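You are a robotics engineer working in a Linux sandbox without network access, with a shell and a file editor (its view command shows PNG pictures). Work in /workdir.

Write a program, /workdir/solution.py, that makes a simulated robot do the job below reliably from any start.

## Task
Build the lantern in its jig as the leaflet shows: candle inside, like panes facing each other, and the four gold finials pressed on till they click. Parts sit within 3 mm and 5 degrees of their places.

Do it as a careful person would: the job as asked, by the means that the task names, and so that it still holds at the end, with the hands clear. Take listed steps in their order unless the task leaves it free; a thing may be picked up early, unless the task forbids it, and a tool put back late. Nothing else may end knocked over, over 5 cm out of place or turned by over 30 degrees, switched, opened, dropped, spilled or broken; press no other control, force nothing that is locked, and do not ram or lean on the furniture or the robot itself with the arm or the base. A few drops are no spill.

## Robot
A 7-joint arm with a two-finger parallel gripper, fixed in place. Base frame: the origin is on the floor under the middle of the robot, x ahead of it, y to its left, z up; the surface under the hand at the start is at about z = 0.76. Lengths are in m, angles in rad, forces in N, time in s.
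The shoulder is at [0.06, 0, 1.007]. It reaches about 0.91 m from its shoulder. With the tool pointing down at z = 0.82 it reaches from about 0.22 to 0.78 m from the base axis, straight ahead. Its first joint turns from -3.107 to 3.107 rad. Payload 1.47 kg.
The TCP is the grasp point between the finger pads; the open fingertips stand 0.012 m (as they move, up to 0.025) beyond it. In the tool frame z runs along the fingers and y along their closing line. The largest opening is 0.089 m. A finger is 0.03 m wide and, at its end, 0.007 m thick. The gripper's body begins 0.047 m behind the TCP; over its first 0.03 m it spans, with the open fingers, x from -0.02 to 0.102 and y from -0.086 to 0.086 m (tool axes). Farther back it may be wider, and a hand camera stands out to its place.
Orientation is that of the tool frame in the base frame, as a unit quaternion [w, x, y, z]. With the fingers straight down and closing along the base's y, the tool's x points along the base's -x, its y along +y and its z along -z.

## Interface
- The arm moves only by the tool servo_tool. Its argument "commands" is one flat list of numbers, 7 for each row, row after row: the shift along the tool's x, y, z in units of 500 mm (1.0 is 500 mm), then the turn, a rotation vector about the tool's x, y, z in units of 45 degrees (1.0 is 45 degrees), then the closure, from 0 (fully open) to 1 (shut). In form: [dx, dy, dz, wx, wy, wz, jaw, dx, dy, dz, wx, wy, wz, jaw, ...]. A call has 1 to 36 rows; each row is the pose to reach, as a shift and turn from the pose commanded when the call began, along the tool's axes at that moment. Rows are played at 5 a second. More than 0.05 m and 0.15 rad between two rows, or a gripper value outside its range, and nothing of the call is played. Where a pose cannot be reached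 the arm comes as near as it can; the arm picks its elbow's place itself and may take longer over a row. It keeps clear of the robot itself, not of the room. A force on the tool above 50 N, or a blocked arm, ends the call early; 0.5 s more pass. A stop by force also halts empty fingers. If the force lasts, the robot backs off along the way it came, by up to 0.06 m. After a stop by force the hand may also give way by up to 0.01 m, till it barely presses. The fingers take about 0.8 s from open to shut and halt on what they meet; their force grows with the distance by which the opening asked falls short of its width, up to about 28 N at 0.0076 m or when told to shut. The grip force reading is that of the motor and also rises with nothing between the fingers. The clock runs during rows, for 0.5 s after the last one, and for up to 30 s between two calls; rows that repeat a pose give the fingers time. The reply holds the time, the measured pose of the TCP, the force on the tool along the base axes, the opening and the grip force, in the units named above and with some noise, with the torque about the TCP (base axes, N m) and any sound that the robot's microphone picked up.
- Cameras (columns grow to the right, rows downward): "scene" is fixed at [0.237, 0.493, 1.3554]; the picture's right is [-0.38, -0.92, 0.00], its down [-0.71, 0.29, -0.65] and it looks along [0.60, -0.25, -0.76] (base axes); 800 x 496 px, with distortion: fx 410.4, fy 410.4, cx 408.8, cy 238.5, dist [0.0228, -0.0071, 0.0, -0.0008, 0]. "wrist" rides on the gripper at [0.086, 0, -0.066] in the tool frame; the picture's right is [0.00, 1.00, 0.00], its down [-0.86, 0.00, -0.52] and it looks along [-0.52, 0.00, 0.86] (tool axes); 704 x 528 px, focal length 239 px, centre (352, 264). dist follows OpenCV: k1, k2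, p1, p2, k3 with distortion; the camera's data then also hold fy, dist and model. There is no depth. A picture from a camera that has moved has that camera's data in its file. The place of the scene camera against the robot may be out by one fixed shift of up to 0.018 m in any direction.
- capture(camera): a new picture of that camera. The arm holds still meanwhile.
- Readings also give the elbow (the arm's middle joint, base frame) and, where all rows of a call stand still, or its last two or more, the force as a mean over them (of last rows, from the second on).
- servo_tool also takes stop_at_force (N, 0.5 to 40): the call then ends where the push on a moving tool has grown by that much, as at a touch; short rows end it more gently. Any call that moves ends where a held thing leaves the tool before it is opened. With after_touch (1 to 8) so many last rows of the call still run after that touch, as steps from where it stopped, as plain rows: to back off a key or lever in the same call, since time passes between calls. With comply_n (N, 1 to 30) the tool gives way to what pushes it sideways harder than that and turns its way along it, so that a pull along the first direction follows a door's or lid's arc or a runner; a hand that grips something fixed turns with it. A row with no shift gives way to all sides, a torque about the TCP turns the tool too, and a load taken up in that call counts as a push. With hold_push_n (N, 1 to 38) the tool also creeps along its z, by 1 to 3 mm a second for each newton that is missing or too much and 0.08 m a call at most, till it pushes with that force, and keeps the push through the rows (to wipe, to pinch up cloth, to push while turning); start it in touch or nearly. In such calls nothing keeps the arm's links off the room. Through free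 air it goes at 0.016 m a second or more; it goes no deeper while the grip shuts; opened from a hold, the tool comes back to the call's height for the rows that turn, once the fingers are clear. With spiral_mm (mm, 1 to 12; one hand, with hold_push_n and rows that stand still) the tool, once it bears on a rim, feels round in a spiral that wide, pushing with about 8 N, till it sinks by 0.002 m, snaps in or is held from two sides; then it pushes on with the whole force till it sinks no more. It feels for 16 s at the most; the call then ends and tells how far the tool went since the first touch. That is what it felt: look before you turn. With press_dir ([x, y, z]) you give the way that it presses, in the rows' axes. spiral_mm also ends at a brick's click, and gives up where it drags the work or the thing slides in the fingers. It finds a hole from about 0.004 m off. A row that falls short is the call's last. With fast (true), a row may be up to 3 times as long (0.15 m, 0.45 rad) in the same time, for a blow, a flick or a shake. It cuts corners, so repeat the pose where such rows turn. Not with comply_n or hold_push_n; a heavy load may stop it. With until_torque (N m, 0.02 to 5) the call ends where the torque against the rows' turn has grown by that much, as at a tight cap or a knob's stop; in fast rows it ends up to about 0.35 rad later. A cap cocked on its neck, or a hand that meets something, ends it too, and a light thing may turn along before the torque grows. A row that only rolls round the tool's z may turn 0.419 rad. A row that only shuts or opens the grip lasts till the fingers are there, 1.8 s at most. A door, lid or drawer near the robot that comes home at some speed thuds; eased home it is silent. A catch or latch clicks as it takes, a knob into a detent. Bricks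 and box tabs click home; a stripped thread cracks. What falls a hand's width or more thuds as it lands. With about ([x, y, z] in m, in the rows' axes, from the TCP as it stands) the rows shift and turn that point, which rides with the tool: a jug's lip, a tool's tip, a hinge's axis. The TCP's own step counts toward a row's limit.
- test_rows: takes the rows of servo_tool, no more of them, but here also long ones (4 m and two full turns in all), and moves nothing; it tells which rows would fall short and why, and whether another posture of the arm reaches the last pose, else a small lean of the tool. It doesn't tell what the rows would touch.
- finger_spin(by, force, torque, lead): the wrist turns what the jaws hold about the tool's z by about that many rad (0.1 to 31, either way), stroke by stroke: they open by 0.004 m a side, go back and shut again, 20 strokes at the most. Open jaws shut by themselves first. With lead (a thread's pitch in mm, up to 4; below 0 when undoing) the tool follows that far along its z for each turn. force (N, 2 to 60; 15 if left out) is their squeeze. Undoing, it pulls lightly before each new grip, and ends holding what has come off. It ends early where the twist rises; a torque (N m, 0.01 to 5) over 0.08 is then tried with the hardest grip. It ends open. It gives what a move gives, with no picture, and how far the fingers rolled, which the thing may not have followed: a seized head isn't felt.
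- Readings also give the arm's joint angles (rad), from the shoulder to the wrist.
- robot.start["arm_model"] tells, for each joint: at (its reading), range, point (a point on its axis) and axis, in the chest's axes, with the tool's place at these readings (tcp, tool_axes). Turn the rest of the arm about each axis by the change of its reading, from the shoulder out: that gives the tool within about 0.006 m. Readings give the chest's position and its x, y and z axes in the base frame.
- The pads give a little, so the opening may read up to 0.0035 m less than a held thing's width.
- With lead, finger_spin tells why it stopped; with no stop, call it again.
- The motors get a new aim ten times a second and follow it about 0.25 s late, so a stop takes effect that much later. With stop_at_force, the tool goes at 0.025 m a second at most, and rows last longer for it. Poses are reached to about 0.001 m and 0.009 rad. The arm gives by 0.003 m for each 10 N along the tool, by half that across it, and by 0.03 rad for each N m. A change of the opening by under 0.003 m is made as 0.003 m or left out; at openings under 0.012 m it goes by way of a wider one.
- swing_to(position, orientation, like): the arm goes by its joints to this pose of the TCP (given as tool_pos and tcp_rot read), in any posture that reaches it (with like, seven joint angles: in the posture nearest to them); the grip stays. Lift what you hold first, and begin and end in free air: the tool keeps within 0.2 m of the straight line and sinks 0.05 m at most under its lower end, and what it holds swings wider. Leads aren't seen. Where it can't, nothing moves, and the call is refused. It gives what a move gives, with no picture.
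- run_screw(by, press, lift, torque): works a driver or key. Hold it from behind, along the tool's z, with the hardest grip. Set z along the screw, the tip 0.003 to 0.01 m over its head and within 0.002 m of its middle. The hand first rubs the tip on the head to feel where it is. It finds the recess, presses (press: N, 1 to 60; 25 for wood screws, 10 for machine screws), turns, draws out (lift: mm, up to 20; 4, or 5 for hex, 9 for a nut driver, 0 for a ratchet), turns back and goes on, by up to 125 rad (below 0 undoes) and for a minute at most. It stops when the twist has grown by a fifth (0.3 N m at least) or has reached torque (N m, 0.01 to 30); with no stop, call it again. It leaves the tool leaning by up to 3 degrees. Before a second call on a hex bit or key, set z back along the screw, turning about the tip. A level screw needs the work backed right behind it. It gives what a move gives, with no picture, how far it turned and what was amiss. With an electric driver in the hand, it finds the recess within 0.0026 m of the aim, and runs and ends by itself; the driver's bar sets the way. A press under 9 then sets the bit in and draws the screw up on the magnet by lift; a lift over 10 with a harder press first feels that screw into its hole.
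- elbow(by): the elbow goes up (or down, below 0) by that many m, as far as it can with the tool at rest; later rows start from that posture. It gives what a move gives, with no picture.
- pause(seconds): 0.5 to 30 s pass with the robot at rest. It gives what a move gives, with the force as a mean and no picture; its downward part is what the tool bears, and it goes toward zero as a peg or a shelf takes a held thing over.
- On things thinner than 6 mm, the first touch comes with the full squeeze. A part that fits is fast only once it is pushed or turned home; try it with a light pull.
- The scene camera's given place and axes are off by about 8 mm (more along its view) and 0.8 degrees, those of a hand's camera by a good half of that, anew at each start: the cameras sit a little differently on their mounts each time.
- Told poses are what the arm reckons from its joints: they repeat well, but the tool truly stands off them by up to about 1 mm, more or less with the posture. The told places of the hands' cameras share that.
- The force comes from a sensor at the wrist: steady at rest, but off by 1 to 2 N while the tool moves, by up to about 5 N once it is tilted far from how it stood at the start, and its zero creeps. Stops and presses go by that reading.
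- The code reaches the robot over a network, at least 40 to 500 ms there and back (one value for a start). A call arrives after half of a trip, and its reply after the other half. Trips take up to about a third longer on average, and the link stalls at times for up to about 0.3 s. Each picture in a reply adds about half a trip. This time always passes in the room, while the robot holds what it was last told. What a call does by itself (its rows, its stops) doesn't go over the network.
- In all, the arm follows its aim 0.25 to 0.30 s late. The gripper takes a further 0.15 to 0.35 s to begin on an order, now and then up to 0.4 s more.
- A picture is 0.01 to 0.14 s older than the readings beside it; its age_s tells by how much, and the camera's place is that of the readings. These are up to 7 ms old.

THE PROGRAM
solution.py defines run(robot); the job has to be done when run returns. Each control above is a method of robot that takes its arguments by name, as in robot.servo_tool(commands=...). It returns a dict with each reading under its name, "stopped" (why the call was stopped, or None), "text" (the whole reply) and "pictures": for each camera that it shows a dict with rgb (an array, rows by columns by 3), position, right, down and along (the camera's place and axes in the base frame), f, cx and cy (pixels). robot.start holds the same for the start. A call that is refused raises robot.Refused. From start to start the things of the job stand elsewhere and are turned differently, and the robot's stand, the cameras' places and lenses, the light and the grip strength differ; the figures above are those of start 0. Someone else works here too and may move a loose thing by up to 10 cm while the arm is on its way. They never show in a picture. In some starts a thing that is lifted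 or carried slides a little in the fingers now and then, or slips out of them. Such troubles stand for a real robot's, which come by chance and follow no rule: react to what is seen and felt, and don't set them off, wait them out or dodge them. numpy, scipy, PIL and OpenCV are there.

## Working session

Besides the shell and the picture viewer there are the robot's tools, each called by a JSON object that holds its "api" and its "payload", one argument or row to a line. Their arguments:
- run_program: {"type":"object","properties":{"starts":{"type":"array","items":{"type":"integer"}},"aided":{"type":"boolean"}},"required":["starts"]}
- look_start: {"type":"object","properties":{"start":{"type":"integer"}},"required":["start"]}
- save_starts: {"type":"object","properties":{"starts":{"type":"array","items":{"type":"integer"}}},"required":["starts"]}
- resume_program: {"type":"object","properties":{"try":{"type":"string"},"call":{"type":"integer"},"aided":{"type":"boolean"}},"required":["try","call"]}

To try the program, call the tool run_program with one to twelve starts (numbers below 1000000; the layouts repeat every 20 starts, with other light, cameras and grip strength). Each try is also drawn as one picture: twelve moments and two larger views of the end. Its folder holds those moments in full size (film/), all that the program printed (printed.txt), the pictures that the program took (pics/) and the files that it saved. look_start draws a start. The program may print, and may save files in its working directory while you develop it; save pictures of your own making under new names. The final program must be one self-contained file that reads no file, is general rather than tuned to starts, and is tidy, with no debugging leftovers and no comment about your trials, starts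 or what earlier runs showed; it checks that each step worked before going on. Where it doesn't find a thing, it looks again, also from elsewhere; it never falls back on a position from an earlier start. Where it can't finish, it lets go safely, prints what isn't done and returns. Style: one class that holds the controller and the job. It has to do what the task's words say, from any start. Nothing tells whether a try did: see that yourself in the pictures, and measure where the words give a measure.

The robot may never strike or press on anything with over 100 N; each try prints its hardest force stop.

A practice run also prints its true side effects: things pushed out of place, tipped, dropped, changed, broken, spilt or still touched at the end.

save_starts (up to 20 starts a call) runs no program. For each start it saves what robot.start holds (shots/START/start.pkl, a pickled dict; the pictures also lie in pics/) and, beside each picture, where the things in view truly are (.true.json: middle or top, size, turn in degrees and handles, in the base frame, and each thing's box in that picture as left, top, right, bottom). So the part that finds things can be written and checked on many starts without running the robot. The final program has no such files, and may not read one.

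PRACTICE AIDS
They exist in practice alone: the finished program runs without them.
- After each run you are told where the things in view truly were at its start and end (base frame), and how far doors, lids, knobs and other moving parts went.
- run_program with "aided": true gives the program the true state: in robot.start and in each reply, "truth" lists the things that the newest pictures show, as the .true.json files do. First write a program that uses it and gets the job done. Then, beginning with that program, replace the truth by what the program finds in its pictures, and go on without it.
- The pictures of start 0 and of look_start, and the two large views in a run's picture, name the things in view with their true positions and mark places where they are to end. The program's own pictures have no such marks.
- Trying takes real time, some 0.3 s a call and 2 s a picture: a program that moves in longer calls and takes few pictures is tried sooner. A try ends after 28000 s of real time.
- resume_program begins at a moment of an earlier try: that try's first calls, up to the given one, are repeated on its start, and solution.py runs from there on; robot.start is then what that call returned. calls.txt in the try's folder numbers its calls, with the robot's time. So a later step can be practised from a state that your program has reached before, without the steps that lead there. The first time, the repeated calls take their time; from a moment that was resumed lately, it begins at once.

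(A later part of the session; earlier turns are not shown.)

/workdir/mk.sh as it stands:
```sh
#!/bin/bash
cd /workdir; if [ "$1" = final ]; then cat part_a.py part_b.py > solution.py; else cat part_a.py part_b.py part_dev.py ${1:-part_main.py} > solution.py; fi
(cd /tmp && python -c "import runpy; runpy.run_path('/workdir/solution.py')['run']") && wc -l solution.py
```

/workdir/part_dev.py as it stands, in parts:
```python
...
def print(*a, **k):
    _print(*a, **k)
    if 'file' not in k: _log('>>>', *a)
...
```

```bash
cd /workdir && sed -n 345,420p part_a.py
```

```text
    return picture.tints[colour]


def paint(mask, picture, solid, value):
    """Fills the pixels of the mask that a convex solid (base frame) covers in the picture."""
    corners = np.round(16 * np.clip(project(picture, solid), -2000, 2000)).astype(np.int32)
    cv2.fillConvexPoly(mask, cv2.convexHull(corners), value, shift=4)


def clear_view(picture, solids=(), margin=3):
    """A mask of the pixels that neither the gripper nor these convex solids (base frame) cover."""
    height, width = picture.rgb.shape[:2]
    mask = np.zeros((height, width), np.uint8)
    mask[3:int(0.9 * height), 3:width - 3] = 1
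    for solid in [carry(picture.tool, piece) for piece in finger_solids(picture.opening)] + list(solids):
        paint(mask, picture, solid, 0)
    return cv2.erode(mask, np.ones((2 * margin + 1,) * 2, np.uint8)).astype(np.float32)


def coverage(views, shape, poses):
    """For each pose, how much more of the shape's colour than of other colours its body would cover."""
    scores = np.zeros(len(poses))
    for picture, mask in views:
        evidence = (tint(picture, shape.colour) - 0.4) * mask
        for index, placed in enumerate(poses):
            body = np.zeros(mask.shape, np.uint8)
            for solid, value in zip(shape.solids, (1, 0)):
                paint(body, picture, carry(placed, solid), value)
            scores[index] += cv2.mean(evidence, body)[0] * cv2.countNonZero(body)
    return scores


def climb(views, shape, guess, strides, pivot=(0, 0, 0)):
    """The pose of best coverage near the guess; strides are the first steps along and about the shape's axes."""
    moves = np.array([sign * move for move in np.diag(strides) if move.any() for sign in (1, -1)])
    placed = guess
    for scale in (1, 0.5, 0.25):
        steps = [np.eye(4)] + [pose(pivot) @ pose(move[:3], move[3:]) @ inverse(pose(pivot)) for move in scale * moves]
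        for _ in range(12):
            best = coverage(views, shape, [placed @ step for step in steps]).argmax()
            placed = placed @ steps[best]
            if best == 0:
                break
    return placed


def outline(picture, placed, solid):
    """Points of a convex solid that lie on its outline in the picture, with the outline's outward normals."""
    pixels = project(picture, carry(placed, solid))
    order = cv2.convexHull(pixels.astype(np.float32), returnPoints=False).ravel()
    points, normals, run = [], [], 0.0
    for a, b in zip(order, np.roll(order, -1)):
        edge = pixels[b] - pixels[a]
        length = np.linalg.norm(edge)
        run += length
        if run < 2 or length < 0.3:
            continue
        run, count = 0.0, int(np.clip(length / 2, 1, 14))
        normal = np.array([edge[1], -edge[0]]) / length
        normal *= np.sign(normal @ (pixels[a] - pixels.mean(0)))
        points += [solid[a] + (solid[b] - solid[a]) * (k + 1) / (count + 1) for k in range(count)]
        normals += [normal] * count
    return np.reshape(points, (-1, 3)), np.reshape(normals, (-1, 2))


def rim_normals(picture, placed, rim):
    points, outward = rim[:, :3], rim[:, 3:]
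    pixels = project(picture, carry(placed, points))
    along = project(picture, carry(placed, points + 0.1 * MM * np.cross(outward, (0, 0, 1)))) - pixels
    across = project(picture, carry(placed, points + 0.1 * MM * outward)) - pixels
    normals = unit(along[:, ::-1] * (1, -1))
    return normals * np.sign((normals * across).sum(1, keepdims=True))


def find_edges(picture, pixels, normals, colour, reach):
    """Searches along each normal for where the colour (or, with none, the brightness) ends."""
```

```bash
cd /workdir && sed -n 1,330p part_b.py
```

```text
# ---------------------------------------------------------------------------------------------- the job

PLAY = 20 * MM        # how much wider than a standing part the fingers open
LOOK = 65 * MM        # how far from its grip a part is looked at
PAD = 12 * MM         # the middle of the finger pads, beyond the TCP
EDGEWAYS = 86 * MM    # a pane's width between the fingers when it is held by its edges
SLIDES = np.arange(-10, 50) * MM
JIGGLE = np.array((1, 2, 1, 0, -1, -2, -1, 0)) * MM
NUDGES = np.array([(0, 0), (0, 1.2), (0, -1.2), (1.5, 0), (-1.5, 0), (0, 0), (0, 2.4), (0, -2.4),
                   (3, 0), (-3, 0), (4.5, 0), (-4.5, 0)]) * MM
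ELBOW_UP = [0.0, -0.2, 0.0, 1.9, 0.0, 1.4, 0.0]
HOME = hand((0.46, 0, 1.13), 0, 15 * DEG)
FOOT_LOOKOUTS = ((0, 0, 0), (0, 0.25, 0), (0, -0.25, 0), (-0.12, 0, 0), (0.12, 0, 0))      # from home
SURVEY_VIEWS = ((-0.16, 0.36), (-0.08, 0.24), (-0.12, 0.12), (-0.12, -0.12), (-0.08, -0.24), (-0.16, -0.36))
CALIBRATION_VIEWS = (   # place from the foot, yaw and roll
    ((0, 0, 0.13), 0, 0), ((-0.04, 0.06, 0.15), 0, 0.35), ((-0.04, -0.06, 0.15), 0, -0.35),
    ((0.02, 0.02, 0.13), -QUARTER, 0), ((0.03, 0.04, 0.13), -2.4, 0),
    ((-0.02, -0.02, 0.13), QUARTER, 0), ((0.03, -0.04, 0.13), 2.4, 0))


class Mishap(Exception):
    """Something went wrong with one part, which may be tried again."""


class GiveUp(Exception):
    """The job cannot go on."""


@dataclass(eq=False)
class Part:
    shape: Shape
    pose: np.ndarray

    @property
    def solids(self):
        return [carry(self.pose, solid) for solid in self.shape.solids]

    @property
    def boxes(self):
        return carry(self.pose, self.shape.boxes)


@dataclass(eq=False)
class Load:
    """A part as it is held, or is to be held, in the fingers."""
    shape: Shape
    gripped: np.ndarray     # its pose in the tool frame when it is taken
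    width: float            # its width between the fingers
    opening: float          # how far the fingers open for it
    source: np.ndarray = None
    seat: np.ndarray = None
    short: float = 0.0      # how far above its seat it is let go, because the fingers cannot follow
    slide: float = 0.0      # how far it has slid down in the fingers

    @property
    def pose(self):
        return self.gripped @ pose((0, 0, -self.slide))

    def tool_at(self, placed):
        """The tool pose that brings it to this pose."""
        return placed @ inverse(self.pose)


def standing_grips(shape):
    """Ways to hold a part that stands, each with its cost."""
    tools = {lean: backed_off(hand((0, 0, shape.grip - PAD), 0, lean), PAD) for lean in np.arange(0, 31, 10) * DEG}
    return [(2 * lean, Load(shape, inverse(tool), shape.width, shape.width + PLAY)) for lean, tool in tools.items()]


@lru_cache
def fallen_grips(shape):
    """Ways to hold a fallen part, each with its cost: at any lean and depth at which the pads cover enough of it."""
    lines = [(0, 0, shape.width)]
    if shape in PANES:
        lines += [(-33 * MM, 0, shape.width), (33 * MM, 0, shape.width), (0, QUARTER, EDGEWAYS)]
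    choices = grid(np.arange(-180, 180, 15) * DEG, np.linspace(*shape.hold, 7), np.arange(-7, 14, 4) * MM)
    grips = []
    for (aside, yaw, width), (lean, height, depth) in product(lines, choices):
        tips = hand((aside, 0, height), yaw, lean) @ pose((0, 0, depth))
        across, _, along = carry(inverse(tips), grid((aside,), (0,), np.arange(*shape.hold, MM))).T
        covered = np.sum((np.abs(across) < 14 * MM) & (along < -0.5 * MM) & (along > -33 * MM))
        if covered > 5:
            gripped, opening = inverse(backed_off(tips, finger_reach(width))), min(width + PLAY / 2, FULL_OPENING)
            grips.append((10 / covered + 0.3 * abs(lean) + 10 * abs(aside), Load(shape, gripped, width, opening)))
    return grips


class LanternBuilder:
    """Drives the arm and builds the lantern."""

    def __init__(self, robot):
        self.robot = robot
        self.reading = robot.start
        self.tool = told_pose(robot.start)
        self.opening = FULL_OPENING
        self.correction = np.eye(4)
        self.white = None
        self.foot = upright((0.5, 0, 0.76 - TABLE_LEVEL), 0)
        self.loose = []
        self.built = []
        self.holders = []       # boxes round the racks and pins on the board
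        self.load = None
        self.blocked = []       # tool poses that the fingers could not get to
        self.clicks = 0
        self.steps_left = list(STEPS)

    # ------------------------------------------------------------------------------------------ moving

    def commands(self, rows):
        steps = [inverse(self.tool) @ row for row in rows]
        closure = 1 - self.opening / FULL_OPENING
        return np.ravel([np.r_[step[:3, 3] / 0.5, rotvec(step) / (45 * DEG), closure] for step in steps]).tolist()

    def play(self, path, touch=None):
        """Runs the tool through these poses. Tells whether it met the force `touch` on the way."""
        options = {"stop_at_force": touch} if touch else {}
        while path:
            count = 36 if abs(bearing(path[-1]) - bearing(self.tool)) < 2 else 20
            rows, path = path[:count], path[count:]
            self.reading = self.robot.servo_tool(commands=self.commands(rows), **options)
            self.clicks += any(sound in str(self.reading.get("heard")) for sound in ("snap", "click"))
            self.tool, reached, stop = rows[-1], told_pose(self.reading), self.reading["stopped"]
            if stop and "as was asked" in stop:
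                self.tool = at_height(min(rows, key=lambda row: apart(row, reached)), reached[2, 3])
                return True
            if stop or apart(self.tool, reached) > 0.025:
                self.tool = reached
                raise Mishap(stop or "the arm fell short")
        return False

    def move(self, goal, step=0.04, settle=0):
        self.play(straight_path(self.tool, goal, step) + [goal] * settle)

    def lower(self, by, touch, step=1 * MM):
        """Goes straight down. Tells whether it touched something."""
        return self.play(straight_path(self.tool, raised(self.tool, -by), step), touch)

    def set_opening(self, opening):
        self.opening = min(opening, FULL_OPENING)
        self.play([self.tool] * 5)

    def safe_level(self, hanging):
        """The height of the TCP at which what hangs this far below it passes over everything."""
        tops = [solid[:, 2].max() for part in self.loose + self.built for solid in part.solids]
        return max(tops + [self.foot[2, 3] + 0.118]) + max(hanging, 0.04) + 0.015

    def overhead(self, tool, goal):
        """The pose over this one from which it is safe to go to the goal, with room to spare where the arm has it."""
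        points = hand_boxes(self.opening, self.opening)
        if self.load:
            points = np.vstack([points, Part(self.load.shape, self.load.pose).boxes])
        level = self.safe_level(max(np.max(points @ -end[2, :3]) for end in (tool, goal)))
        poses = [at_height(tool, max(tool[2, 3], level + room)) for room in (0.03, 0.015, 0)]
        return next((above for above in poses if stretch(above) < FULL_STRETCH), poses[-1])

    def cross(self, goal):
        """Goes up and across, to the safe pose over the goal."""
        for above in (self.overhead(self.tool, goal), self.overhead(goal, self.tool)):
            if apart(above, self.tool) > 3 * MM or np.linalg.norm(rotvec(inverse(above) @ self.tool)) > DEG:
                self.move(above)

    def travel(self, goal):
        """Goes up, across and down to the goal."""
        self.cross(goal)
        self.move(goal, settle=2)

    def swing_home(self):
        """Swings the arm to its home pose high over the board, with the elbow up."""
        self.reading = self.robot.swing_to(position=HOME[:3, 3].tolist(), orientation=quaternion(HOME), like=ELBOW_UP)
        self.tool = told_pose(self.reading)

    def untwist(self):
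        """Brings the elbow up again if it has wandered off to one side."""
        if abs(self.reading["joint angles"][2]) > 1.1:
            self.travel(HOME)
            self.swing_home()

    # ------------------------------------------------------------------------------------------ looking

    def look(self):
        data = self.robot.capture(camera="wrist")["pictures"]["wrist"]
        picture = make_picture(data, self.correction, self.reading["grip_width"], self.white)
        self.tool = picture.tool
        return picture

    def find_foot(self):
        """Finds the foot and calibrates the hand camera on it."""
        self.swing_home()
        for offset in FOOT_LOOKOUTS:
            self.move(at_height(self.tool, HOME[2, 3]))
            self.move(shifted(HOME, offset), settle=2)
            score, plate = find_plate(self.look(), self.foot[2, 3], 0)
            if score > 0.7 and self.calibrate(plate):
                return
        raise GiveUp("the lantern's foot is not to be found")

    def calibrate(self, plate):
        """Measures the foot and the hand camera's place together. Tells whether the plate is the foot."""
        poses = [hand(plate[:3, 3] + offset, yaw) @ pose(turn=(roll, 0, 0)) for offset, yaw, roll in CALIBRATION_VIEWS]
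        self.cross(poses[0])
        pictures = []
        for goal in poses:
            self.move(goal, settle=2)
            pictures.append(self.look())
        correction, foot, share = fit_camera(pictures, plate)
        if share < 0.7:
            return False
        self.correction, self.foot, self.white = correction, foot, measure_white(pictures, foot)
        return True

    def view(self, picture, hiding):
        """The picture with a mask of what neither the gripper nor these parts cover."""
        return picture, clear_view(picture, [solid for part in hiding for solid in part.solids])

    def view_of_lost(self, picture, shape):
        """The picture with a mask of where a lost part may show: beside the known ones, or before unlike ones."""
        known = self.loose + self.built + [Part(FOOT, self.foot)] * (shape is FRAME)
        before = self.view(picture, [part for part in known if part.shape.colour == shape.colour])[1]
        before *= cv2.dilate(tint(picture, shape.colour), np.ones((5, 5))) > 0.7
        return picture, np.maximum(self.view(picture, known)[1], before)

    def survey(self, shift):
        """Pictures from all along the board."""
        pictures = []
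        for forward, sideways in SURVEY_VIEWS:
            self.travel(hand(carry(self.foot, (forward + shift, sideways, 0.24)), heading(self.foot), 20 * DEG))
            pictures.append(self.look())
        return pictures

    def list_parts(self):
        """Finds the parts that stand waiting on the board, and so their holders; the posts share one rack."""
        views = [self.view(picture, []) for picture in self.survey(0)]
        for shape, needed in Counter(shape for shape, _ in self.steps_left).items():
            found = find_parts(views, shape, self.foot)[:needed]
            self.loose += [Part(shape, placed) for placed in found]
            if found and shape.holder is not None:
                holders = [carry(inverse(self.foot) @ placed, shape.holder) for placed in found]
                self.holders += list(carry(self.foot, [box_round(np.vstack(holders))] if shape is POST else holders))

    def search(self, shape):
        """Searches for a lost part of this shape, whether it stands or lies, and lists it."""
        self.opening = FULL_OPENING
        for shift in (0, 0.08):
            views = [self.view_of_lost(picture, shape) for picture in self.survey(shift)]
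            standing = [carry(placed, shape.middle) for placed in find_parts(views, shape, self.foot)]
            for spot in standing[:2] + colour_spots(views, shape, self.foot):
                if self.examine(shape, spot):
                    return

    def examine(self, shape, spot):
        """Looks at a spot from three sides. Tells whether a part of this shape is there, and lists it."""
        views = []
        for yaw in (-1.6, 0, 1.6):
            vantage = hand(spot + (0, 0, 0.06 + np.ptp(shape.solids[0]) / 2), yaw)
            while stretch(self.overhead(vantage, vantage)) > FULL_STRETCH:
                vantage = shifted(vantage, -0.01 * unit(spot * (1, 1, 0)))
            while clearance(carry(vantage, hand_boxes(self.opening, self.opening)), self.obstacles()) < 0.015:
                vantage = raised(vantage, 0.01)
            self.travel(vantage)
            views.append(self.view_of_lost(self.look(), shape))
        fit = fit_fallen(views, shape, spot)
        if fit.share < 0.55:
            return False
        self.loose.append(Part(shape, settle_pose(views, shape, fit.pose)))
        return True

    # ------------------------------------------------------------------------------------------ planning

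    def obstacles(self):
        """Boxes round all that stands on the board."""
        parts = self.loose + self.built + [Part(FOOT, self.foot)]
        return np.array([corners for part in parts for corners in part.boxes] + self.holders)

    def awkwardness(self, load, placed, obstacles):
        """A cost for holding a load at this pose: the wrist's twist, the arm's stretch and the nearness of things."""
        tool, part = load.tool_at(placed), Part(load.shape, placed)
        yaw = bearing(tool)
        if abs(yaw) > 2.5 or abs(yaw - np.arctan2(tool[1, 3], tool[0, 3])) > 2.7 or tool[2, 2] > 0.05:
            return np.inf
        if any(apart(tool, other) < 0.015 and abs(np.sin(yaw - bearing(other))) < 0.3 for other in self.blocked):
            return np.inf
        swept, opened = (carry(tool, hand_boxes(load.opening, shut)) for shut in (load.width, load.opening))
        margins = np.vstack([swept[:-3] + (0, 0, 1.5 * MM), swept[-3:] - (0, 0, 20 * MM)])
        if clearance(margins, Part(BENCH, self.foot).boxes) < 0.1 * MM or clearance(opened, part.boxes) < 1 * MM:
            return np.inf
        gap = clearance(swept, obstacles)
        if gap < 1 * MM:
            return np.inf
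        reach = max(stretch(tool), stretch(at_height(tool, self.safe_level(load.shape.hang))))
        undercut = swept[..., 2].min() < part.boxes[0, :, 2].min()
        return (0.1 * abs(yaw) + 1 + tool[2, 2] + undercut + 200 * max(reach - FULL_STRETCH, 0)
                + 3 * np.exp(-gap / 0.005))

    def turns_with_room(self, load, placed, obstacles, short=0.0):
        """The turns of a part at this pose in which the hand can hold it so far short of there, with their costs."""
        ways = [placed @ way for way in load.shape.ways]
        rated = [(self.awkwardness(load, raised(way, short), obstacles) + 20 * short, way, short) for way in ways]
        return [option for option in rated if option[0] < np.inf]

    def in_reach(self, tools, hanging):
        """Whether the arm can go from here down to each of these tool poses in turn."""
        stops = [self.tool]
        for tool in tools:
            above = at_height(tool, max(tool[2, 3], self.safe_level(hanging)))
            stops += [above, tool, above]
        rows = [row for leg in zip(stops, stops[1:]) for row in straight_path(*leg, 1)[::-6][::-1]]
        try:
            return "short" not in self.robot.test_rows(commands=self.commands(rows))["text"]
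        except self.robot.Refused:
            return False

    def plan(self, part, seat):
        """Chooses how to hold a part, and how to count its own and its seat's turn. None if there is no way."""
        shape, obstacles, fallen = part.shape, self.obstacles(), askew(part.pose)
        shorts = (0, 30 * MM, 60 * MM) if fallen and shape in PANES and not askew(seat) else (0,)
        plans = []
        for cost, grip in (fallen_grips if fallen else standing_grips)(shape):
            sources = self.turns_with_room(grip, part.pose, obstacles)
            seats = [end for short in shorts if sources for end in self.turns_with_room(grip, seat, obstacles, short)]
            plans += [(cost + taking + placing, replace(grip, source=source, seat=way, short=short))
                      for (taking, source, _), (placing, way, short) in product(sources, seats)]
        verdicts = {}

        def reached(*tools):
            key = tuple(np.round([tool[:3, :3] for tool in tools], 2).ravel())
            if key not in verdicts:
                verdicts[key] = self.in_reach(tools, shape.hang)
            return verdicts[key]
```

```bash
cd /workdir && sed -n 330,650p part_b.py; cat part_dev.py part_main.py
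```

```text
            return verdicts[key]

        for _, load in sorted(plans, key=lambda plan: plan[0]):
            first, last = load.tool_at(load.source), load.tool_at(raised(load.seat, load.short))
            if not fallen or (reached(backed_off(first, LOOK), first) and reached(last) and reached(first, last)):
                return load
        return None

    def free_places(self, shape):
        """Poses in which a part can lie on the board: for each way that it may point, the one with the most room."""
        lying, obstacles = pose(turn=(QUARTER, 0, 0)) @ pose(-shape.middle), self.obstacles()
        level = BOARD_LEVEL + np.ptp(shape.solids[0][:, 1]) / 2
        spots = grid(np.arange(-85, 86, 17) * MM, np.arange(-300, 301, 15) * MM, (level,))
        places = []
        for yaw in np.arange(0, 360, 45) * DEG:
            poses = [self.foot @ upright(spot, yaw) @ lying for spot in spots]
            rooms = [clearance(Part(shape, placed).boxes, obstacles) for placed in poses]
            places.append((max(rooms), poses[np.argmax(rooms)]))
        return [placed for room, placed in sorted(places, key=lambda place: -place[0]) if room > 8 * MM]

    def route(self, part, seat):
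        """A way to take a part to its seat or, if it lies badly, to a place on the board from which there is one."""
        shape, load = part.shape, self.plan(part, seat)
        if load or not askew(part.pose):
            return load
        for place in self.free_places(shape):
            load = self.plan(part, place)
            if load and self.plan(Part(shape, place), seat):
                return load
        return self.plan(Part(shape, part.pose @ shape.upended), seat) if shape in PANES else None

    # ------------------------------------------------------------------------------------------ picking

    def pick(self, shape, seat):
        """Takes a loose part of this shape for the seat: a fallen one if it can, or else the nearest."""
        self.untwist()
        if sum(part.shape is shape for part in self.loose) < sum(other is shape for other, _ in self.steps_left):
            self.search(shape)
            self.untwist()
        parts = [part for part in self.loose if part.shape is shape]
        for part in sorted(parts, key=lambda part: (not askew(part.pose), np.linalg.norm(part.pose[:2, 3]))):
            self.loose.remove(part)
            load = self.route(part, seat)
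            if load:
                self.opening = load.opening
                load.source = self.measure_fallen(load) if askew(part.pose) else self.measure(load)
                return self.take(load, load.source)
            self.loose.append(part)
        raise GiveUp(f"the {shape.name} cannot be taken as it lies" if parts else f"no {shape.name} is to be found")

    def measure(self, load):
        """The pose of a standing part from close by."""
        shape, placed, vantage = load.shape, load.source, inverse(load.gripped)
        if shape in PANES:      # seen face-on
            outward = np.sign(placed[:2, 1] @ placed[:2, 3])
            vantage = hand((0, -outward * 15 * MM, 90 * MM), outward * QUARTER, 10 * DEG)
        for _ in range(3):
            self.travel(raised(placed @ vantage, LOOK))
            fit = fit_standing([self.view(self.look(), [])], shape, placed)
            if fit.share < 0.42:
                break
            if apart(fit.pose, placed) < 5 * MM:
                return fit.pose
            placed = fit.pose
        raise Mishap(f"the {shape.name} is not where it was")

    def measure_fallen(self, load):
        """The pose of a fallen part, put right across the fingers by a look from close by."""
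        tool = load.tool_at(load.source)
        self.travel(backed_off(tool, LOOK))
        view = self.view_of_lost(self.look(), load.shape)
        fit = fit_shape([view], load.shape, load.source, (0, 2 * MM, 0, 0, 0, 0), tool, (4, 2))
        if fit.share < 0.25:
            raise Mishap(f"the {load.shape.name} is not where it was")
        return fit.pose

    def take(self, load, placed):
        """Closes the fingers round the part at this pose, from close by, and lifts it out of its holder."""
        goal = load.tool_at(placed)
        self.move(backed_off(goal, LOOK), settle=1)
        if self.play(straight_path(self.tool, goal, 4 * MM), touch=6) and apart(self.tool, goal) > 2.5 * MM:
            if askew(placed):
                self.blocked.append(goal)
            raise Mishap(f"the fingers met something on their way round the {load.shape.name}")
        self.set_opening(0)
        off_centre = (inverse(self.look().tool) @ placed - load.pose)[:3, 3]
        self.load = replace(load, gripped=shifted(load.pose, off_centre * (1, 0, 1)), slide=0.0)
        self.check_grip()
        self.move(raised(self.tool, 0.03), step=7 * MM)
        self.check_grip()

    def grips(self):
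        """Whether the fingers stand as far apart as the load is wide."""
        return max(self.load.width - 3.6 * MM, 1 * MM) < self.reading["grip_width"] < self.load.width + 3 * MM

    def check_grip(self):
        if not self.grips():
            raise Mishap(f"the {self.load.shape.name} is not in the fingers")

    def carried(self):
        return Part(self.load.shape, self.tool @ self.load.pose)

    def watch_load(self):
        """Takes a picture and follows the load in it: down the fingers, and across them. Returns the picture."""
        load, shape = self.load, self.load.shape
        self.check_grip()
        picture = self.look()
        slid = [self.tool @ load.gripped @ pose((0, 0, -slide)) for slide in SLIDES]
        pivot = shifted(slid[0], carry(self.tool, (0, 0, PAD)) - slid[0][:3, 3])
        views = [self.view(picture, [])]
        if shape is FRAME or load.width == EDGEWAYS:    # its face shows, which tells its whole pose
            spread = (1 * MM, 1 * MM, 2 * MM, 0.3 * DEG, 0.3 * DEG, 0.5 * DEG)
            fit = fit_shape(views, shape, self.carried().pose, spread, pivot, (3, 2))
            if fit.share < 0.7:
                fit = best_fit([fit] + [fit_shape(views, shape, guess, spread, pivot) for guess in slid[10::5]])
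        else:
            if shape not in PANES:                      # a pane is seen edge-on, so its slide is left to touch
                load.slide = SLIDES[coverage([(picture, clear_view(picture, margin=0))], shape, slid).argmax()]
            spread = (0, 0.5 * MM, 0, 0.5 * DEG, 0, 1 * DEG if shape in PANES else 0)
            fit = fit_shape(views, shape, self.carried().pose, spread, pivot, (3, 2))
        if fit.share > 0.25:
            load.gripped = inverse(self.tool) @ fit.pose @ pose((0, 0, load.slide))
        return picture

    # ------------------------------------------------------------------------------------------ placing

    def sight(self, picture):
        """The load's seat as this picture shows it, by the foot or, once that is on, the top frame."""
        frame = next((part for part in self.built if part.shape is FRAME), None)
        if frame:
            mark = frame
            hiding = frame.solids[1:] + [part.solids[0] for part in self.built if part.shape is FINIAL]
        else:
            mark = Part(FOOT, self.foot)
            hiding = [solid for part in self.loose + self.built for solid in part.solids]
        views = [(picture, clear_view(picture, hiding + self.carried().solids))]
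        fit = fit_shape(views, mark.shape, mark.pose, standing_spread(FOOT, 1 * MM), reaches=(4, 2))
        return fit.pose @ inverse(mark.pose) @ self.load.seat if fit.share > 0.5 else self.load.seat

    def line_up(self, nudge, height):
        """Brings the load to this height right over its seat. Returns the seat as last seen."""
        for _ in range(4):
            site = self.sight(self.watch_load())
            wanted = site @ pose((*nudge, height))
            error = inverse(wanted) @ self.carried().pose
            self.move(self.load.tool_at(wanted), step=0.01, settle=1)
            if np.linalg.norm(error[:2, 3]) < 1 * MM and np.linalg.norm(rotvec(error)) < 1 * DEG:
                break
        return site

    def height_over(self, site):
        return self.carried().pose[2, 3] - site[2, 3]

    def descend(self, site, height, step):
        """Lowers the load to this height over the site. Tells whether it touched something on the way."""
        left = self.height_over(site) - height
        return left > 1 * MM and self.lower(left, touch=5, step=step)

    def feed_pane(self, site):
        """Jiggles a pane into its grooves and feeds it down."""
        if not self.descend(site, self.load.shape.entry - 12 * MM, 1 * MM):
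            self.play([shifted(self.tool, aside * site[:3, 1]) for aside in JIGGLE])
            self.descend(site, self.load.short or -10 * MM, 3 * MM)

    def insert(self, nudges):
        """Lowers the load into its seat by touch; where it is held up, tries again with the next of the nudges."""
        shape, seat = self.load.shape, self.load.seat
        hover = shape.entry + shape.hover
        self.cross(self.load.tool_at(raised(seat, hover)))
        self.move(self.tool, settle=1)
        self.watch_load()
        self.descend(seat, hover, 4 * MM)
        for nudge in nudges:
            self.move(raised(self.tool, hover - self.height_over(seat)), step=0.01, settle=1)
            site = self.line_up(nudge, hover)
            if shape in PANES:
                self.feed_pane(site)
            else:
                self.descend(site, -10 * MM, 1 * MM)
            if self.height_over(site) > shape.leeway:
                self.watch_load()
            if self.height_over(site) <= shape.leeway:
                return Part(shape, site)
        raise GiveUp(f"the {shape.name} does not go into its place")

    def release(self):
        self.set_opening(self.load.opening)
        self.load = None
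        self.move(raised(self.tool, LOOK), settle=2)

    def set_down(self, placed):
        """Lowers the load by touch to this pose on the board and lets go."""
        self.cross(self.load.tool_at(placed))
        self.check_grip()
        self.descend(placed, -0.03, 2 * MM)
        self.release()

    def wedges(self, pane):
        """Looks from above whether the pane has missed a groove, so that a post beside it leans."""
        self.travel(hand(carry(self.foot, (-0.06, 0, 0.175)), heading(self.foot), 20 * DEG))
        view = self.view(self.look(), [part for part in self.built if part.shape in PANES] + [pane])
        posts = [part.pose for part in self.built if part.shape is POST and apart(part.pose, pane.pose) < 0.06]
        return any(tilt(climb([view], POST, post, (0, 0, 0, 2 * DEG, 2 * DEG, 0))) > 2.4 * DEG for post in posts)

    def shows(self, part):
        """Whether a picture from here shows the part at its place; of a pane, its top between the posts."""
        shape, hiding = part.shape, []
        if shape in PANES:
            shape, hiding = replace(shape, outlines=(), rim=PANE_RIM), [one for one in self.built if one.shape is POST]
        view = self.view(self.look(), hiding)
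        fit = fit_shape([view], shape, part.pose, standing_spread(shape, 2 * MM), reaches=(5, 2))
        error = inverse(part.pose) @ fit.pose
        return (fit.share > (0.3 if shape.rim is None else 0.6)
                and np.linalg.norm(error[:3, 3]) < 3.5 * MM and abs(heading(error)) < 4 * DEG)

    def confirm(self, part):
        """Looks for the part at its place, if need be from two more sides."""
        if self.shows(part):
            return True
        for sideways in (0.07, -0.07):
            self.travel(at_height(hand(part.pose[:3, 3] + (-0.03, sideways, 0), 0), self.safe_level(0.06)))
            if self.shows(part):
                return True
        return False

    def put_in(self):
        """Inserts the load and lets go. A pane that turns out to be wedged is drawn out and inserted again."""
        nudges = iter(NUDGES)
        while True:
            source, part = self.load.source, self.insert(nudges)
            self.release()
            if part.shape not in PANES or not self.wedges(part):
                break
            load = self.plan(part, part.pose)
            if not load:
                raise GiveUp("a pane is wedged beside its groove")
            self.opening = load.opening
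            self.travel(raised(load.tool_at(load.source), LOOK))
            self.take(replace(load, source=source), load.source)
            self.move(raised(self.tool, part.shape.entry), step=0.01)
        if not self.confirm(part):
            raise Mishap(f"the {part.shape.name} does not show in its place")
        return part

    def press_home(self, finial, clicks):
        """Presses a finial down with the shut fingertips till there have been more than so many clicks."""
        tip = finial.solids[0][:, 2].max() + finger_reach(0)
        above = at_height(hand(finial.pose[:3, 3], bearing(self.tool)), tip + 8 * MM)
        self.set_opening(0)
        self.move(at_height(above, self.tool[2, 3]))
        self.move(above)
        if not self.lower(14 * MM, touch=3):
            raise Mishap("the finial is not on its pin")
        free = self.reading["wrist_force"][2]
        for depth in (6 * MM,) + (2 * MM,) * 9:
            if self.clicks > clicks or self.reading["wrist_force"][2] - free > 32:
                break
            self.move(raised(self.tool, -depth), step=1 * MM)
        self.move(above, step=5 * MM)
        if self.clicks == clicks:
            raise GiveUp("a finial does not click")

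    # ------------------------------------------------------------------------------------------ the steps

    def mount(self, shape, place):
        """Fetches a part of this shape and puts it in its place on the foot."""
        part, clicks = Part(shape, self.foot @ place), self.clicks
        for attempt in range(8):
            try:
                if not self.load and not (attempt and self.confirm(part)):  # a lost part may have fallen into place
                    self.pick(shape, part.pose)
                if self.load and askew(self.load.seat):     # it has to be laid down and taken anew
                    spot = carry(self.load.seat, shape.middle)
                    self.set_down(self.load.seat)
                    self.examine(shape, spot)
                    continue
                if self.load:
                    part = self.put_in()
                if shape is FINIAL:
                    self.press_home(part, clicks)
                self.built.append(part)
                return
            except Mishap as mishap:
                print(f"Trying again: {mishap}.")
                self.recover()
        raise GiveUp(f"the {shape.name} went wrong again and again")

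    def recover(self):
        """Takes the hand up after a mishap; fingers that do not hold their load as they should let go first."""
        if self.load and not self.grips():
            self.set_opening(max(self.reading["grip_width"], self.load.width) + 0.75 * PLAY)
            self.load = None
        self.cross(self.tool)

    def let_go(self):
        """Puts back what the fingers still hold and takes the hand up."""
        if self.load:
            self.set_down(self.load.source)
        self.move(raised(self.overhead(self.tool, self.tool), 0.03))

    def build(self):
        troubles = GiveUp, Mishap, self.robot.Refused
        try:
            self.find_foot()
            self.list_parts()
            while self.steps_left:
                self.mount(*self.steps_left[0])
                self.steps_left.pop(0)
            print("The lantern is built.")
        except troubles as trouble:
            print(f"Stopped: {trouble}. Not done: {', '.join(shape.name for shape, _ in self.steps_left)}.")
        try:
            self.let_go()
        except troubles as trouble:
            print(f"The hand could not be taken clear: {trouble}.")


def run(robot):
    LanternBuilder(robot).build()


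# ================================================================= DEV ONLY
import pickle as _pk, time as _time, traceback as _tb
_LOG = open('log.txt', 'w')
def _log(*a):
    print(*a, file=_LOG); _LOG.flush()
np.set_printoptions(precision=1, suppress=True, linewidth=200)
class _Rec:
    def __init__(s, robot):
        s.r = robot; s.start = robot.start; s.Refused = robot.Refused; s.calls = []; s.truth = robot.start.get('truth'); s.t = 0; s.pic = 0; s.states = []
    def __getattr__(s, name):
        def call(**kw):
            o = getattr(s.r, name)(**kw)
            if name == 'capture':
                s.truth = o.get('truth'); s.pic = len(s.calls) + 1
            light = dict(o); light['pictures'] = {c: {k: v for k, v in d.items() if k != 'rgb'} for c, d in (o.get('pictures') or {}).items()}
            s.calls.append((name, kw, light)); s.t = o.get('t', s.t)
            if o.get('heard') or (o.get('stopped') and 'as was asked' not in o['stopped']):
                _log('   !!!', len(s.calls), o.get('heard'), o.get('stopped'), o.get('tool_pos'), o.get('wrist_force'))
            return o
        return call
_OFF = {'candle': .032, 'post': .0525, 'pink pane': .048, 'blue pane': .048, 'top frame': .022, 'finial': .0105}
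def _err(b, shape, P):
    T = [t for t in (b.robot.truth or []) if all(w in t['name'] for w in shape.name.split())]
    if not T: return ''
    c = carry(P, (0, 0, _OFF[shape.name])); t = min(T, key=lambda t: np.linalg.norm(t['centre'] - c))
    return f"ERR {(c - t['centre']) * 1e3} true yaw {t['yaw']} tilt {t['tilt']}"
def _ps(P): return f"{P[:3, 3] * 1e3} {rotvec(P) / DEG}"
_fit = fit_shape
def fit_shape(views, shape, guess, spread, *a, **k):
    r = _fit(views, shape, guess, spread, *a, **k)
    if len(views) == 1 and k.get('reaches', a[1] if len(a) > 1 else None): _log(f'      fit {shape.name} d {_ps(inverse(guess) @ r.pose)} n {r.matched} s {r.share:.2f}')
    return r
_ff = fit_fallen
def fit_fallen(*a):
    r = _ff(*a); _log(f'      fallen n {r.matched} s {r.share:.2f} tilt {tilt(r.pose) / DEG:.0f}'); return r
_fc = fit_camera
def fit_camera(p, f):
    r = _fc(p, f); _log('   cam', _ps(r[0]), 'foot', _ps(r[1]), 'from', _ps(f), r[2]); return r
def _state(b):
    P = lambda L: [(p.shape.name, p.pose) for p in L]
    return dict(correction=b.correction, foot=b.foot, white=b.white, loose=P(b.loose), built=P(b.built), left=len(b.steps_left), opening=b.opening, holders=b.holders)
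def _wrap(name, after, keep=False):
    f = getattr(LanternBuilder, name)
    def g(b, *a, **k):
        if keep: b.robot.states.append((name, len(b.robot.calls), _state(b), [getattr(x, 'name', None) or (x if isinstance(x, np.ndarray) else (x.shape.name, x.pose)) for x in a]))
        t = _time.process_time(); r = f(b, *a, **k); t = _time.process_time() - t
        try: _log(f'[{len(b.robot.calls)} t{b.robot.t:.0f} p{b.robot.pic}] {name}', after(b, r, *a), f'cpu {t:.0f}' if t > 3 else '')
        except Exception: _log(_tb.format_exc())
        return r
    setattr(LanternBuilder, name, g)
def _pl(b, L, part, seat):
    if not L: return f'==== {part.shape.name} NO PLAN'
    a, z = L.tool_at(L.source), L.tool_at(L.seat)
    return f'==== {part.shape.name} lean {np.arcsin(np.clip(z[2, 0], -1, 1)) / DEG:.0f} pick {bearing(a) / DEG:.0f} place {bearing(z) / DEG:.0f}' + (f' FALLEN pick tilt {180 - tilt(a) / DEG:.0f} w {L.width * 1e3:.0f} tcp {inverse(L.gripped)[:3, 3] * 1e3}' + f' short {L.short * 1e3:.0f}' + (' STAGE' if askew(seat) else '') if askew(part.pose) else '')
_wrap('list_parts', lambda b, r, *a: ''.join(f'\n     {p.shape.name} {_ps(inverse(b.foot) @ p.pose)} {_err(b, p.shape, p.pose)}' for p in b.loose))
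_wrap('plan', _pl, True)
_wrap('search', lambda b, r, *a: '', True)
_wrap('examine', lambda b, r, sh, spot: f'{r} spot {carry(inverse(b.foot), spot) * 1e3} ' + (f'tilt {tilt(b.loose[-1].pose) / DEG:.0f} {_err(b, sh, b.loose[-1].pose)}' if r else _err(b, sh, pose(spot - sh.middle))), True)
_wrap('measure', lambda b, r, L: f"{_err(b, L.shape, r)} joints {b.reading['joint angles']}")
_wrap('measure_fallen', lambda b, r, L: f"{_err(b, L.shape, r)} joints {b.reading['joint angles']}")
_wrap('take', lambda b, r, *a: f"w {b.reading['grip_width']}")
_wrap('watch_load', lambda b, r: f"slide {b.load.slide * 1e3:.0f} {_ps(b.load.pose @ pose(turn=(np.pi, 0, 0)))} {_err(b, b.load.shape, b.carried().pose)}")
_wrap('descend', lambda b, r, site, h, st: f"h {b.height_over(site) * 1e3:.1f} F {b.reading['wrist_force']} T {b.reading['torque']}" + (' STUCK' if r and b.height_over(site) > .0035 else ''))
_wrap('wedges', lambda b, r, *a: f'{r} true tilts ' + str([t['tilt'] for t in (b.robot.truth or []) if 'post' in t['name']]))
_wrap('set_down', lambda b, r, *a: '')
_wrap('recover', lambda b, r, *a: '')
_wrap('shows', lambda b, r, part: f"{r} {_err(b, part.shape, part.pose)}")
_wrap('press_home', lambda b, r, *a: '')
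_wrap('let_go', lambda b, r, *a: '')
_print = print
def print(*a, **k):
    _print(*a, **k)
    if 'file' not in k: _log('>>>', *a)
def run(robot):
    rec = _Rec(robot); t = _time.time()
    try: _main(LanternBuilder(rec))
    finally:
        _pk.dump(rec.calls, open('calls.pkl', 'wb')); _pk.dump(rec.states, open('states.pkl', 'wb')); print('calls', len(rec.calls), 't', rec.t, 'real', round(_time.time() - t))
def _main(b): b.build()
```

```bash
cd /workdir && sed -i 's#/32))#/30))#' part_drop.py && python -c "
import numpy as np; print(np.array([1,2,2,2,2,3,3,3,3,1,2,2,2,2]).sum())" && sed -i 's#p=np.array(\[1,2,2,2,2,3,3,3,3,1,2,2,2,2\])/30#p=np.array([1,2,2,2,2,3,3,3,3,1,2,2,2,2])/np.sum([1,2,2,2,2,3,3,3,3,1,2,2,2,2])#' part_drop.py && cp part_a.py part_a_v8.py && cp part_b.py part_b_v8.py && ./mk.sh
```

```text
30
1426 solution.py
```

{"api": "run_program", "payload": {
  "starts": [203,209,86,87],
  "aided": true
}}

```text
start 203: the program ran to its end; ended at 792 s after 447 calls; force stops 0; side effects: none; picture: runs/026_start203/film.png
truly, at the start (base frame, m): battery candle middle [0.345, 0.195, 0.832], turned -90.0 degrees; grooved post middle [0.385, 0.385, 0.866], turned -90.0 degrees; grooved post middle [0.385, 0.315, 0.866], turned -90.0 degrees; grooved post middle [0.46, 0.385, 0.866], turned -90.0 degrees; grooved post middle [0.46, 0.315, 0.866], turned -90.0 degrees; pink lantern pane middle [0.5, -0.155, 0.848], turned -90.0 degrees; blue lantern pane middle [0.5, -0.275, 0.848], turned -90.0 degrees; blue lantern pane middle [0.44, -0.155, 0.848], turned -90.0 degrees; pink lantern pane middle [0.44, -0.275, 0.848], turned -90.0 degrees; lantern top frame middle [0.465, 0.195, 0.83], turned -90.0 degrees; gilt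 finial middle [0.37, -0.12, 0.818], turned -90.0 degrees; gilt finial middle [0.37, -0.182, 0.818], turned -90.0 degrees; gilt finial middle [0.37, -0.244, 0.818], turned -90.0 degrees; gilt finial middle [0.37, -0.306, 0.818], turned -90.0 degrees; lantern foot middle [0.42, 0.02, 0.811], turned -90.0 degrees; lantern work board middle [0.42, 0.02, 0.792], turned -90.0 degrees
truly, at the end (base frame, m): battery candle middle [0.42, 0.02, 0.848], turned -90.0 degrees; grooved post middle [0.468, -0.028, 0.874], turned -89.0 degrees; grooved post middle [0.469, 0.068, 0.874], turned 180.0 degrees; grooved post middle [0.372, -0.028, 0.874], turned -92.0 degrees; grooved post middle [0.373, 0.067, 0.875], turned 1.0 degrees; pink lantern pane middle [0.373, 0.02, 0.87], turned 90.0 degrees; blue lantern pane middle [0.421, -0.029, 0.87], turned 180.0 degrees; blue lantern pane middle [0.422, 0.068, 0.87], turned 0.0 degrees; pink lantern pane middle [0.468, 0.019, 0.87], turned -91.0 degrees; lantern top frame middle [0.421, 0.02, 0.944], turned -90.0 degrees; gilt finial middle [0.469, 0.068, 0.941], turned -90.0 degrees; gilt finial middle [0.468, -0.028, 0.941], turned -90.0 degrees; gilt finial middle [0.373, 0.067, 0.941], turned -90.0 degrees; gilt finial middle [0.372, -0.028, 0.941], turned -90.0 degrees; lantern foot middle [0.42, 0.02, 0.811], turned -90.0 degrees; lantern work board middle [0.42, 0.02, 0.792], turned -90.0 degrees
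truly, parts that move: drying box door turns from 0 (shut) to 110 (open) degrees: 0 at the start, 0 to 0 on the way, 0 at the end; drying box knob turns from -35 (shut) to 35 (open) degrees: -35 at the start, -35 to -35 on the way, -35 at the end
The lantern is built.
calls 447 t 791.7 real 994

start 209: the program ran to its end; ended at 733 s after 421 calls; force stops 0; side effects: none; picture: runs/026_start209/film.png
truly, at the start (base frame, m): battery candle middle [0.345, 0.195, 0.832], turned -90.0 degrees; grooved post middle [0.385, 0.385, 0.866], turned -90.0 degrees; grooved post middle [0.385, 0.315, 0.866], turned -90.0 degrees; grooved post middle [0.46, 0.385, 0.866], turned -90.0 degrees; grooved post middle [0.46, 0.315, 0.866], turned -90.0 degrees; pink lantern pane middle [0.5, -0.155, 0.848], turned -90.0 degrees; blue lantern pane middle [0.5, -0.275, 0.848], turned -90.0 degrees; blue lantern pane middle [0.44, -0.155, 0.848], turned -90.0 degrees; pink lantern pane middle [0.44, -0.275, 0.848], turned -90.0 degrees; lantern top frame middle [0.465, 0.195, 0.83], turned -90.0 degrees; gilt finial middle [0.37, -0.12, 0.818], turned -90.0 degrees; gilt finial middle [0.37, -0.182, 0.818], turned -90.0 degrees; gilt finial middle [0.37, -0.244, 0.818], turned -90.0 degrees; gilt finial middle [0.37, -0.306, 0.818], turned -90.0 degrees; lantern foot middle [0.42, 0.02, 0.811], turned -90.0 degrees; lantern work board middle [0.42, 0.02, 0.792], turned -90.0 degrees
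truly, at the end (base frame, m): battery candle middle [0.42, 0.019, 0.848], turned -90.0 degrees; grooved post middle [0.469, -0.028, 0.874], turned -91.0 degrees; grooved post middle [0.468, 0.068, 0.874], turned 2.0 degrees; grooved post middle [0.372, -0.028, 0.874], turned -90.0 degrees; grooved post middle [0.372, 0.068, 0.874], turned -1.0 degrees; pink lantern pane middle [0.372, 0.02, 0.87], turned 90.0 degrees; blue lantern pane middle [0.421, -0.028, 0.87], turned -180.0 degrees; blue lantern pane middle [0.421, 0.068, 0.87], turned 0.0 degrees; pink lantern pane middle [0.469, 0.02, 0.87], turned -90.0 degrees; lantern top frame middle [0.42, 0.02, 0.944], turned -90.0 degrees; gilt finial middle [0.468, 0.068, 0.941], turned -90.0 degrees; gilt finial middle [0.468, -0.028, 0.941], turned -90.0 degrees; gilt finial middle [0.372, 0.068, 0.941], turned -90.0 degrees; gilt finial middle [0.372, -0.028, 0.941], turned 0.0 degrees; lantern foot middle [0.42, 0.02, 0.811], turned -90.0 degrees; lantern work board middle [0.42, 0.02, 0.792], turned -90.0 degrees
truly, parts that move: drying box door turns from 0 (shut) to 110 (open) degrees: 0 at the start, 0 to 0 on the way, 0 at the end; drying box knob turns from -35 (shut) to 35 (open) degrees: -35 at the start, -35 to -35 on the way, -35 at the end
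The lantern is built.
calls 421 t 732.6 real 911

start 86: the program ran to its end; ended at 840 s after 426 calls; force stops 0; side effects: none; picture: runs/026_start86/film.png
truly, at the start (base frame, m): battery candle middle [0.495, 0.145, 0.832], turned -90.0 degrees; grooved post middle [0.535, 0.335, 0.866], turned -90.0 degrees; grooved post middle [0.535, 0.265, 0.866], turned -90.0 degrees; grooved post middle [0.61, 0.335, 0.866], turned -90.0 degrees; grooved post middle [0.61, 0.265, 0.866], turned -90.0 degrees; pink lantern pane middle [0.65, -0.205, 0.848], turned -90.0 degrees; blue lantern pane middle [0.65, -0.325, 0.848], turned -90.0 degrees; blue lantern pane middle [0.59, -0.205, 0.848], turned -90.0 degrees; pink lantern pane middle [0.59, -0.325, 0.848], turned -90.0 degrees; lantern top frame middle [0.615, 0.145, 0.83], turned -90.0 degrees; gilt finial middle [0.52, -0.17, 0.818], turned -90.0 degrees; gilt finial middle [0.52, -0.232, 0.818], turned -90.0 degrees; gilt finial middle [0.52, -0.294, 0.818], turned -90.0 degrees; gilt finial middle [0.52, -0.356, 0.818], turned -90.0 degrees; lantern foot middle [0.57, -0.03, 0.811], turned -90.0 degrees; lantern work board middle [0.57, -0.03, 0.792], turned -90.0 degrees
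truly, at the end (base frame, m): battery candle middle [0.57, -0.029, 0.848], turned -90.0 degrees; grooved post middle [0.619, -0.078, 0.874], turned -90.0 degrees; grooved post middle [0.619, 0.018, 0.874], turned 0.0 degrees; grooved post middle [0.523, -0.078, 0.874], turned -90.0 degrees; grooved post middle [0.523, 0.018, 0.874], turned 1.0 degrees; pink lantern pane middle [0.523, -0.03, 0.87], turned -90.0 degrees; blue lantern pane middle [0.571, -0.078, 0.87], turned 0.0 degrees; blue lantern pane middle [0.571, 0.018, 0.87], turned 0.0 degrees; pink lantern pane middle [0.619, -0.03, 0.87], turned -90.0 degrees; lantern top frame middle [0.57, -0.029, 0.944], turned 90.0 degrees; gilt finial middle [0.619, 0.018, 0.941], turned -89.0 degrees; gilt finial middle [0.619, -0.078, 0.941], turned -90.0 degrees; gilt finial middle [0.523, 0.018, 0.941], turned -90.0 degrees; gilt finial middle [0.523, -0.078, 0.941], turned -180.0 degrees; lantern foot middle [0.57, -0.03, 0.811], turned -90.0 degrees; lantern work board middle [0.57, -0.03, 0.792], turned -90.0 degrees
truly, parts that move: drying box door turns from 0 (shut) to 110 (open) degrees: 0 at the start, 0 to 0 on the way, 0 at the end; drying box knob turns from -35 (shut) to 35 (open) degrees: -35 at the start, -35 to -35 on the way, -35 at the end
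The lantern is built.
calls 426 t 840.1 real 1018

start 87: the program ran to its end; ended at 736 s after 408 calls; force stops 0; side effects: none; picture: runs/026_start87/film.png
truly, at the start (base frame, m): battery candle middle [0.345, 0.245, 0.832], turned -90.0 degrees; grooved post middle [0.385, 0.435, 0.866], turned -90.0 degrees; grooved post middle [0.385, 0.365, 0.866], turned -90.0 degrees; grooved post middle [0.46, 0.435, 0.866], turned -90.0 degrees; grooved post middle [0.46, 0.365, 0.866], turned -90.0 degrees; pink lantern pane middle [0.5, -0.105, 0.848], turned -90.0 degrees; blue lantern pane middle [0.5, -0.225, 0.848], turned -90.0 degrees; blue lantern pane middle [0.44, -0.105, 0.848], turned -90.0 degrees; pink lantern pane middle [0.44, -0.225, 0.848], turned -90.0 degrees; lantern top frame middle [0.465, 0.245, 0.83], turned -90.0 degrees; gilt finial middle [0.37, -0.07, 0.818], turned -90.0 degrees; gilt finial middle [0.37, -0.132, 0.818], turned -90.0 degrees; gilt finial middle [0.37, -0.194, 0.818], turned -90.0 degrees; gilt finial middle [0.37, -0.256, 0.818], turned -90.0 degrees
truly, at the end (base frame, m): battery candle middle [0.42, 0.07, 0.848], turned -90.0 degrees; grooved post middle [0.468, 0.118, 0.874], turned 180.0 degrees; grooved post middle [0.372, 0.118, 0.874], turned 0.0 degrees; pink lantern pane middle [0.372, 0.07, 0.87], turned -90.0 degrees; blue lantern pane middle [0.421, 0.022, 0.87], turned 180.0 degrees; blue lantern pane middle [0.421, 0.117, 0.87], turned 0.0 degrees; lantern top frame middle [0.42, 0.07, 0.944], turned 90.0 degrees; gilt finial middle [0.468, 0.118, 0.941], turned -89.0 degrees; gilt finial middle [0.468, 0.022, 0.941], turned -90.0 degrees; gilt finial middle [0.372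, 0.118, 0.941], turned -90.0 degrees; gilt finial middle [0.372, 0.022, 0.941], turned -90.0 degrees; lantern foot middle [0.42, 0.07, 0.811], turned -90.0 degrees; lantern work board middle [0.42, 0.07, 0.792], turned -90.0 degrees
truly, parts that move: drying box door turns from 0 (shut) to 110 (open) degrees: 0 at the start, 0 to 0 on the way, 0 at the end; drying box knob turns from -35 (shut) to 35 (open) degrees: -35 at the start, -35 to -35 on the way, -35 at the end
The lantern is built.
calls 408 t 735.9 real 911
```

```bash
cd /workdir && ./mk.sh part_drop.py; grep -c "" runs/026_start*/log.txt; grep -h "shows\|fit pink pane\|fit blue pane" runs/026_start203/log.txt | grep -B1 shows | head -60
```

```text
1456 solution.py
runs/026_start203/log.txt:241
runs/026_start209/log.txt:230
runs/026_start86/log.txt:230
runs/026_start87/log.txt:215
[63 t106 p63] shows True ERR [ 0.2 -0.3 -1.1] true yaw -90.0 tilt 0 
[87 t149 p87] shows True ERR [ 0.2  0.3 -0.6] true yaw -180.0 tilt 0 
[109 t192 p109] shows True ERR [-0.2  0.4 -0.6] true yaw -90.0 tilt 0 
[133 t234 p133] shows True ERR [ 0.3 -0.7 -0.6] true yaw 0.0 tilt 0 
[155 t275 p155] shows True ERR [ 0.1 -0.5 -0.6] true yaw -91.0 tilt 0 
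--
      fit pink pane d [-0.   0.4  0. ] [0. 0. 0.] n 20 s 1.00
[213 t387 p213] shows True ERR [ 1.4 -0.9 -1.1] true yaw -90.0 tilt 0 
--
      fit blue pane d [0.  0.3 0. ] [ 0.   0.  -0.1] n 20 s 1.00
[241 t440 p241] shows True ERR [-1.  -0.7 -1.1] true yaw 0.0 tilt 0 
--
      fit blue pane d [-0.  -0.6  0. ] [ 0.   0.  -0.3] n 20 s 1.00
[269 t494 p269] shows True ERR [-0.2  0.4 -1.1] true yaw 180.0 tilt 0 
--
      fit pink pane d [-0.  -0.9  0. ] [ 0.   0.  -0.5] n 20 s 1.00
[300 t554 p300] shows True ERR [-0.8  0.8 -1.1] true yaw 90.0 tilt 0 
[321 t590 p321] shows True ERR [ 0.3 -0.6 -1.1] true yaw -91.0 tilt 0 
[344 t629 p344] shows True ERR [ 0.7 -0.7 -2.6] true yaw -90.0 tilt 0 
[376 t679 p376] shows True ERR [-0.1 -0.1 -2.6] true yaw -90.0 tilt 0 
[407 t728 p407] shows True ERR [-0.4  0.7 -2.6] true yaw -90.0 tilt 0 
[437 t777 p437] shows True ERR [ 0.9 -0.1 -2.6] true yaw -90.0 tilt 0 
```

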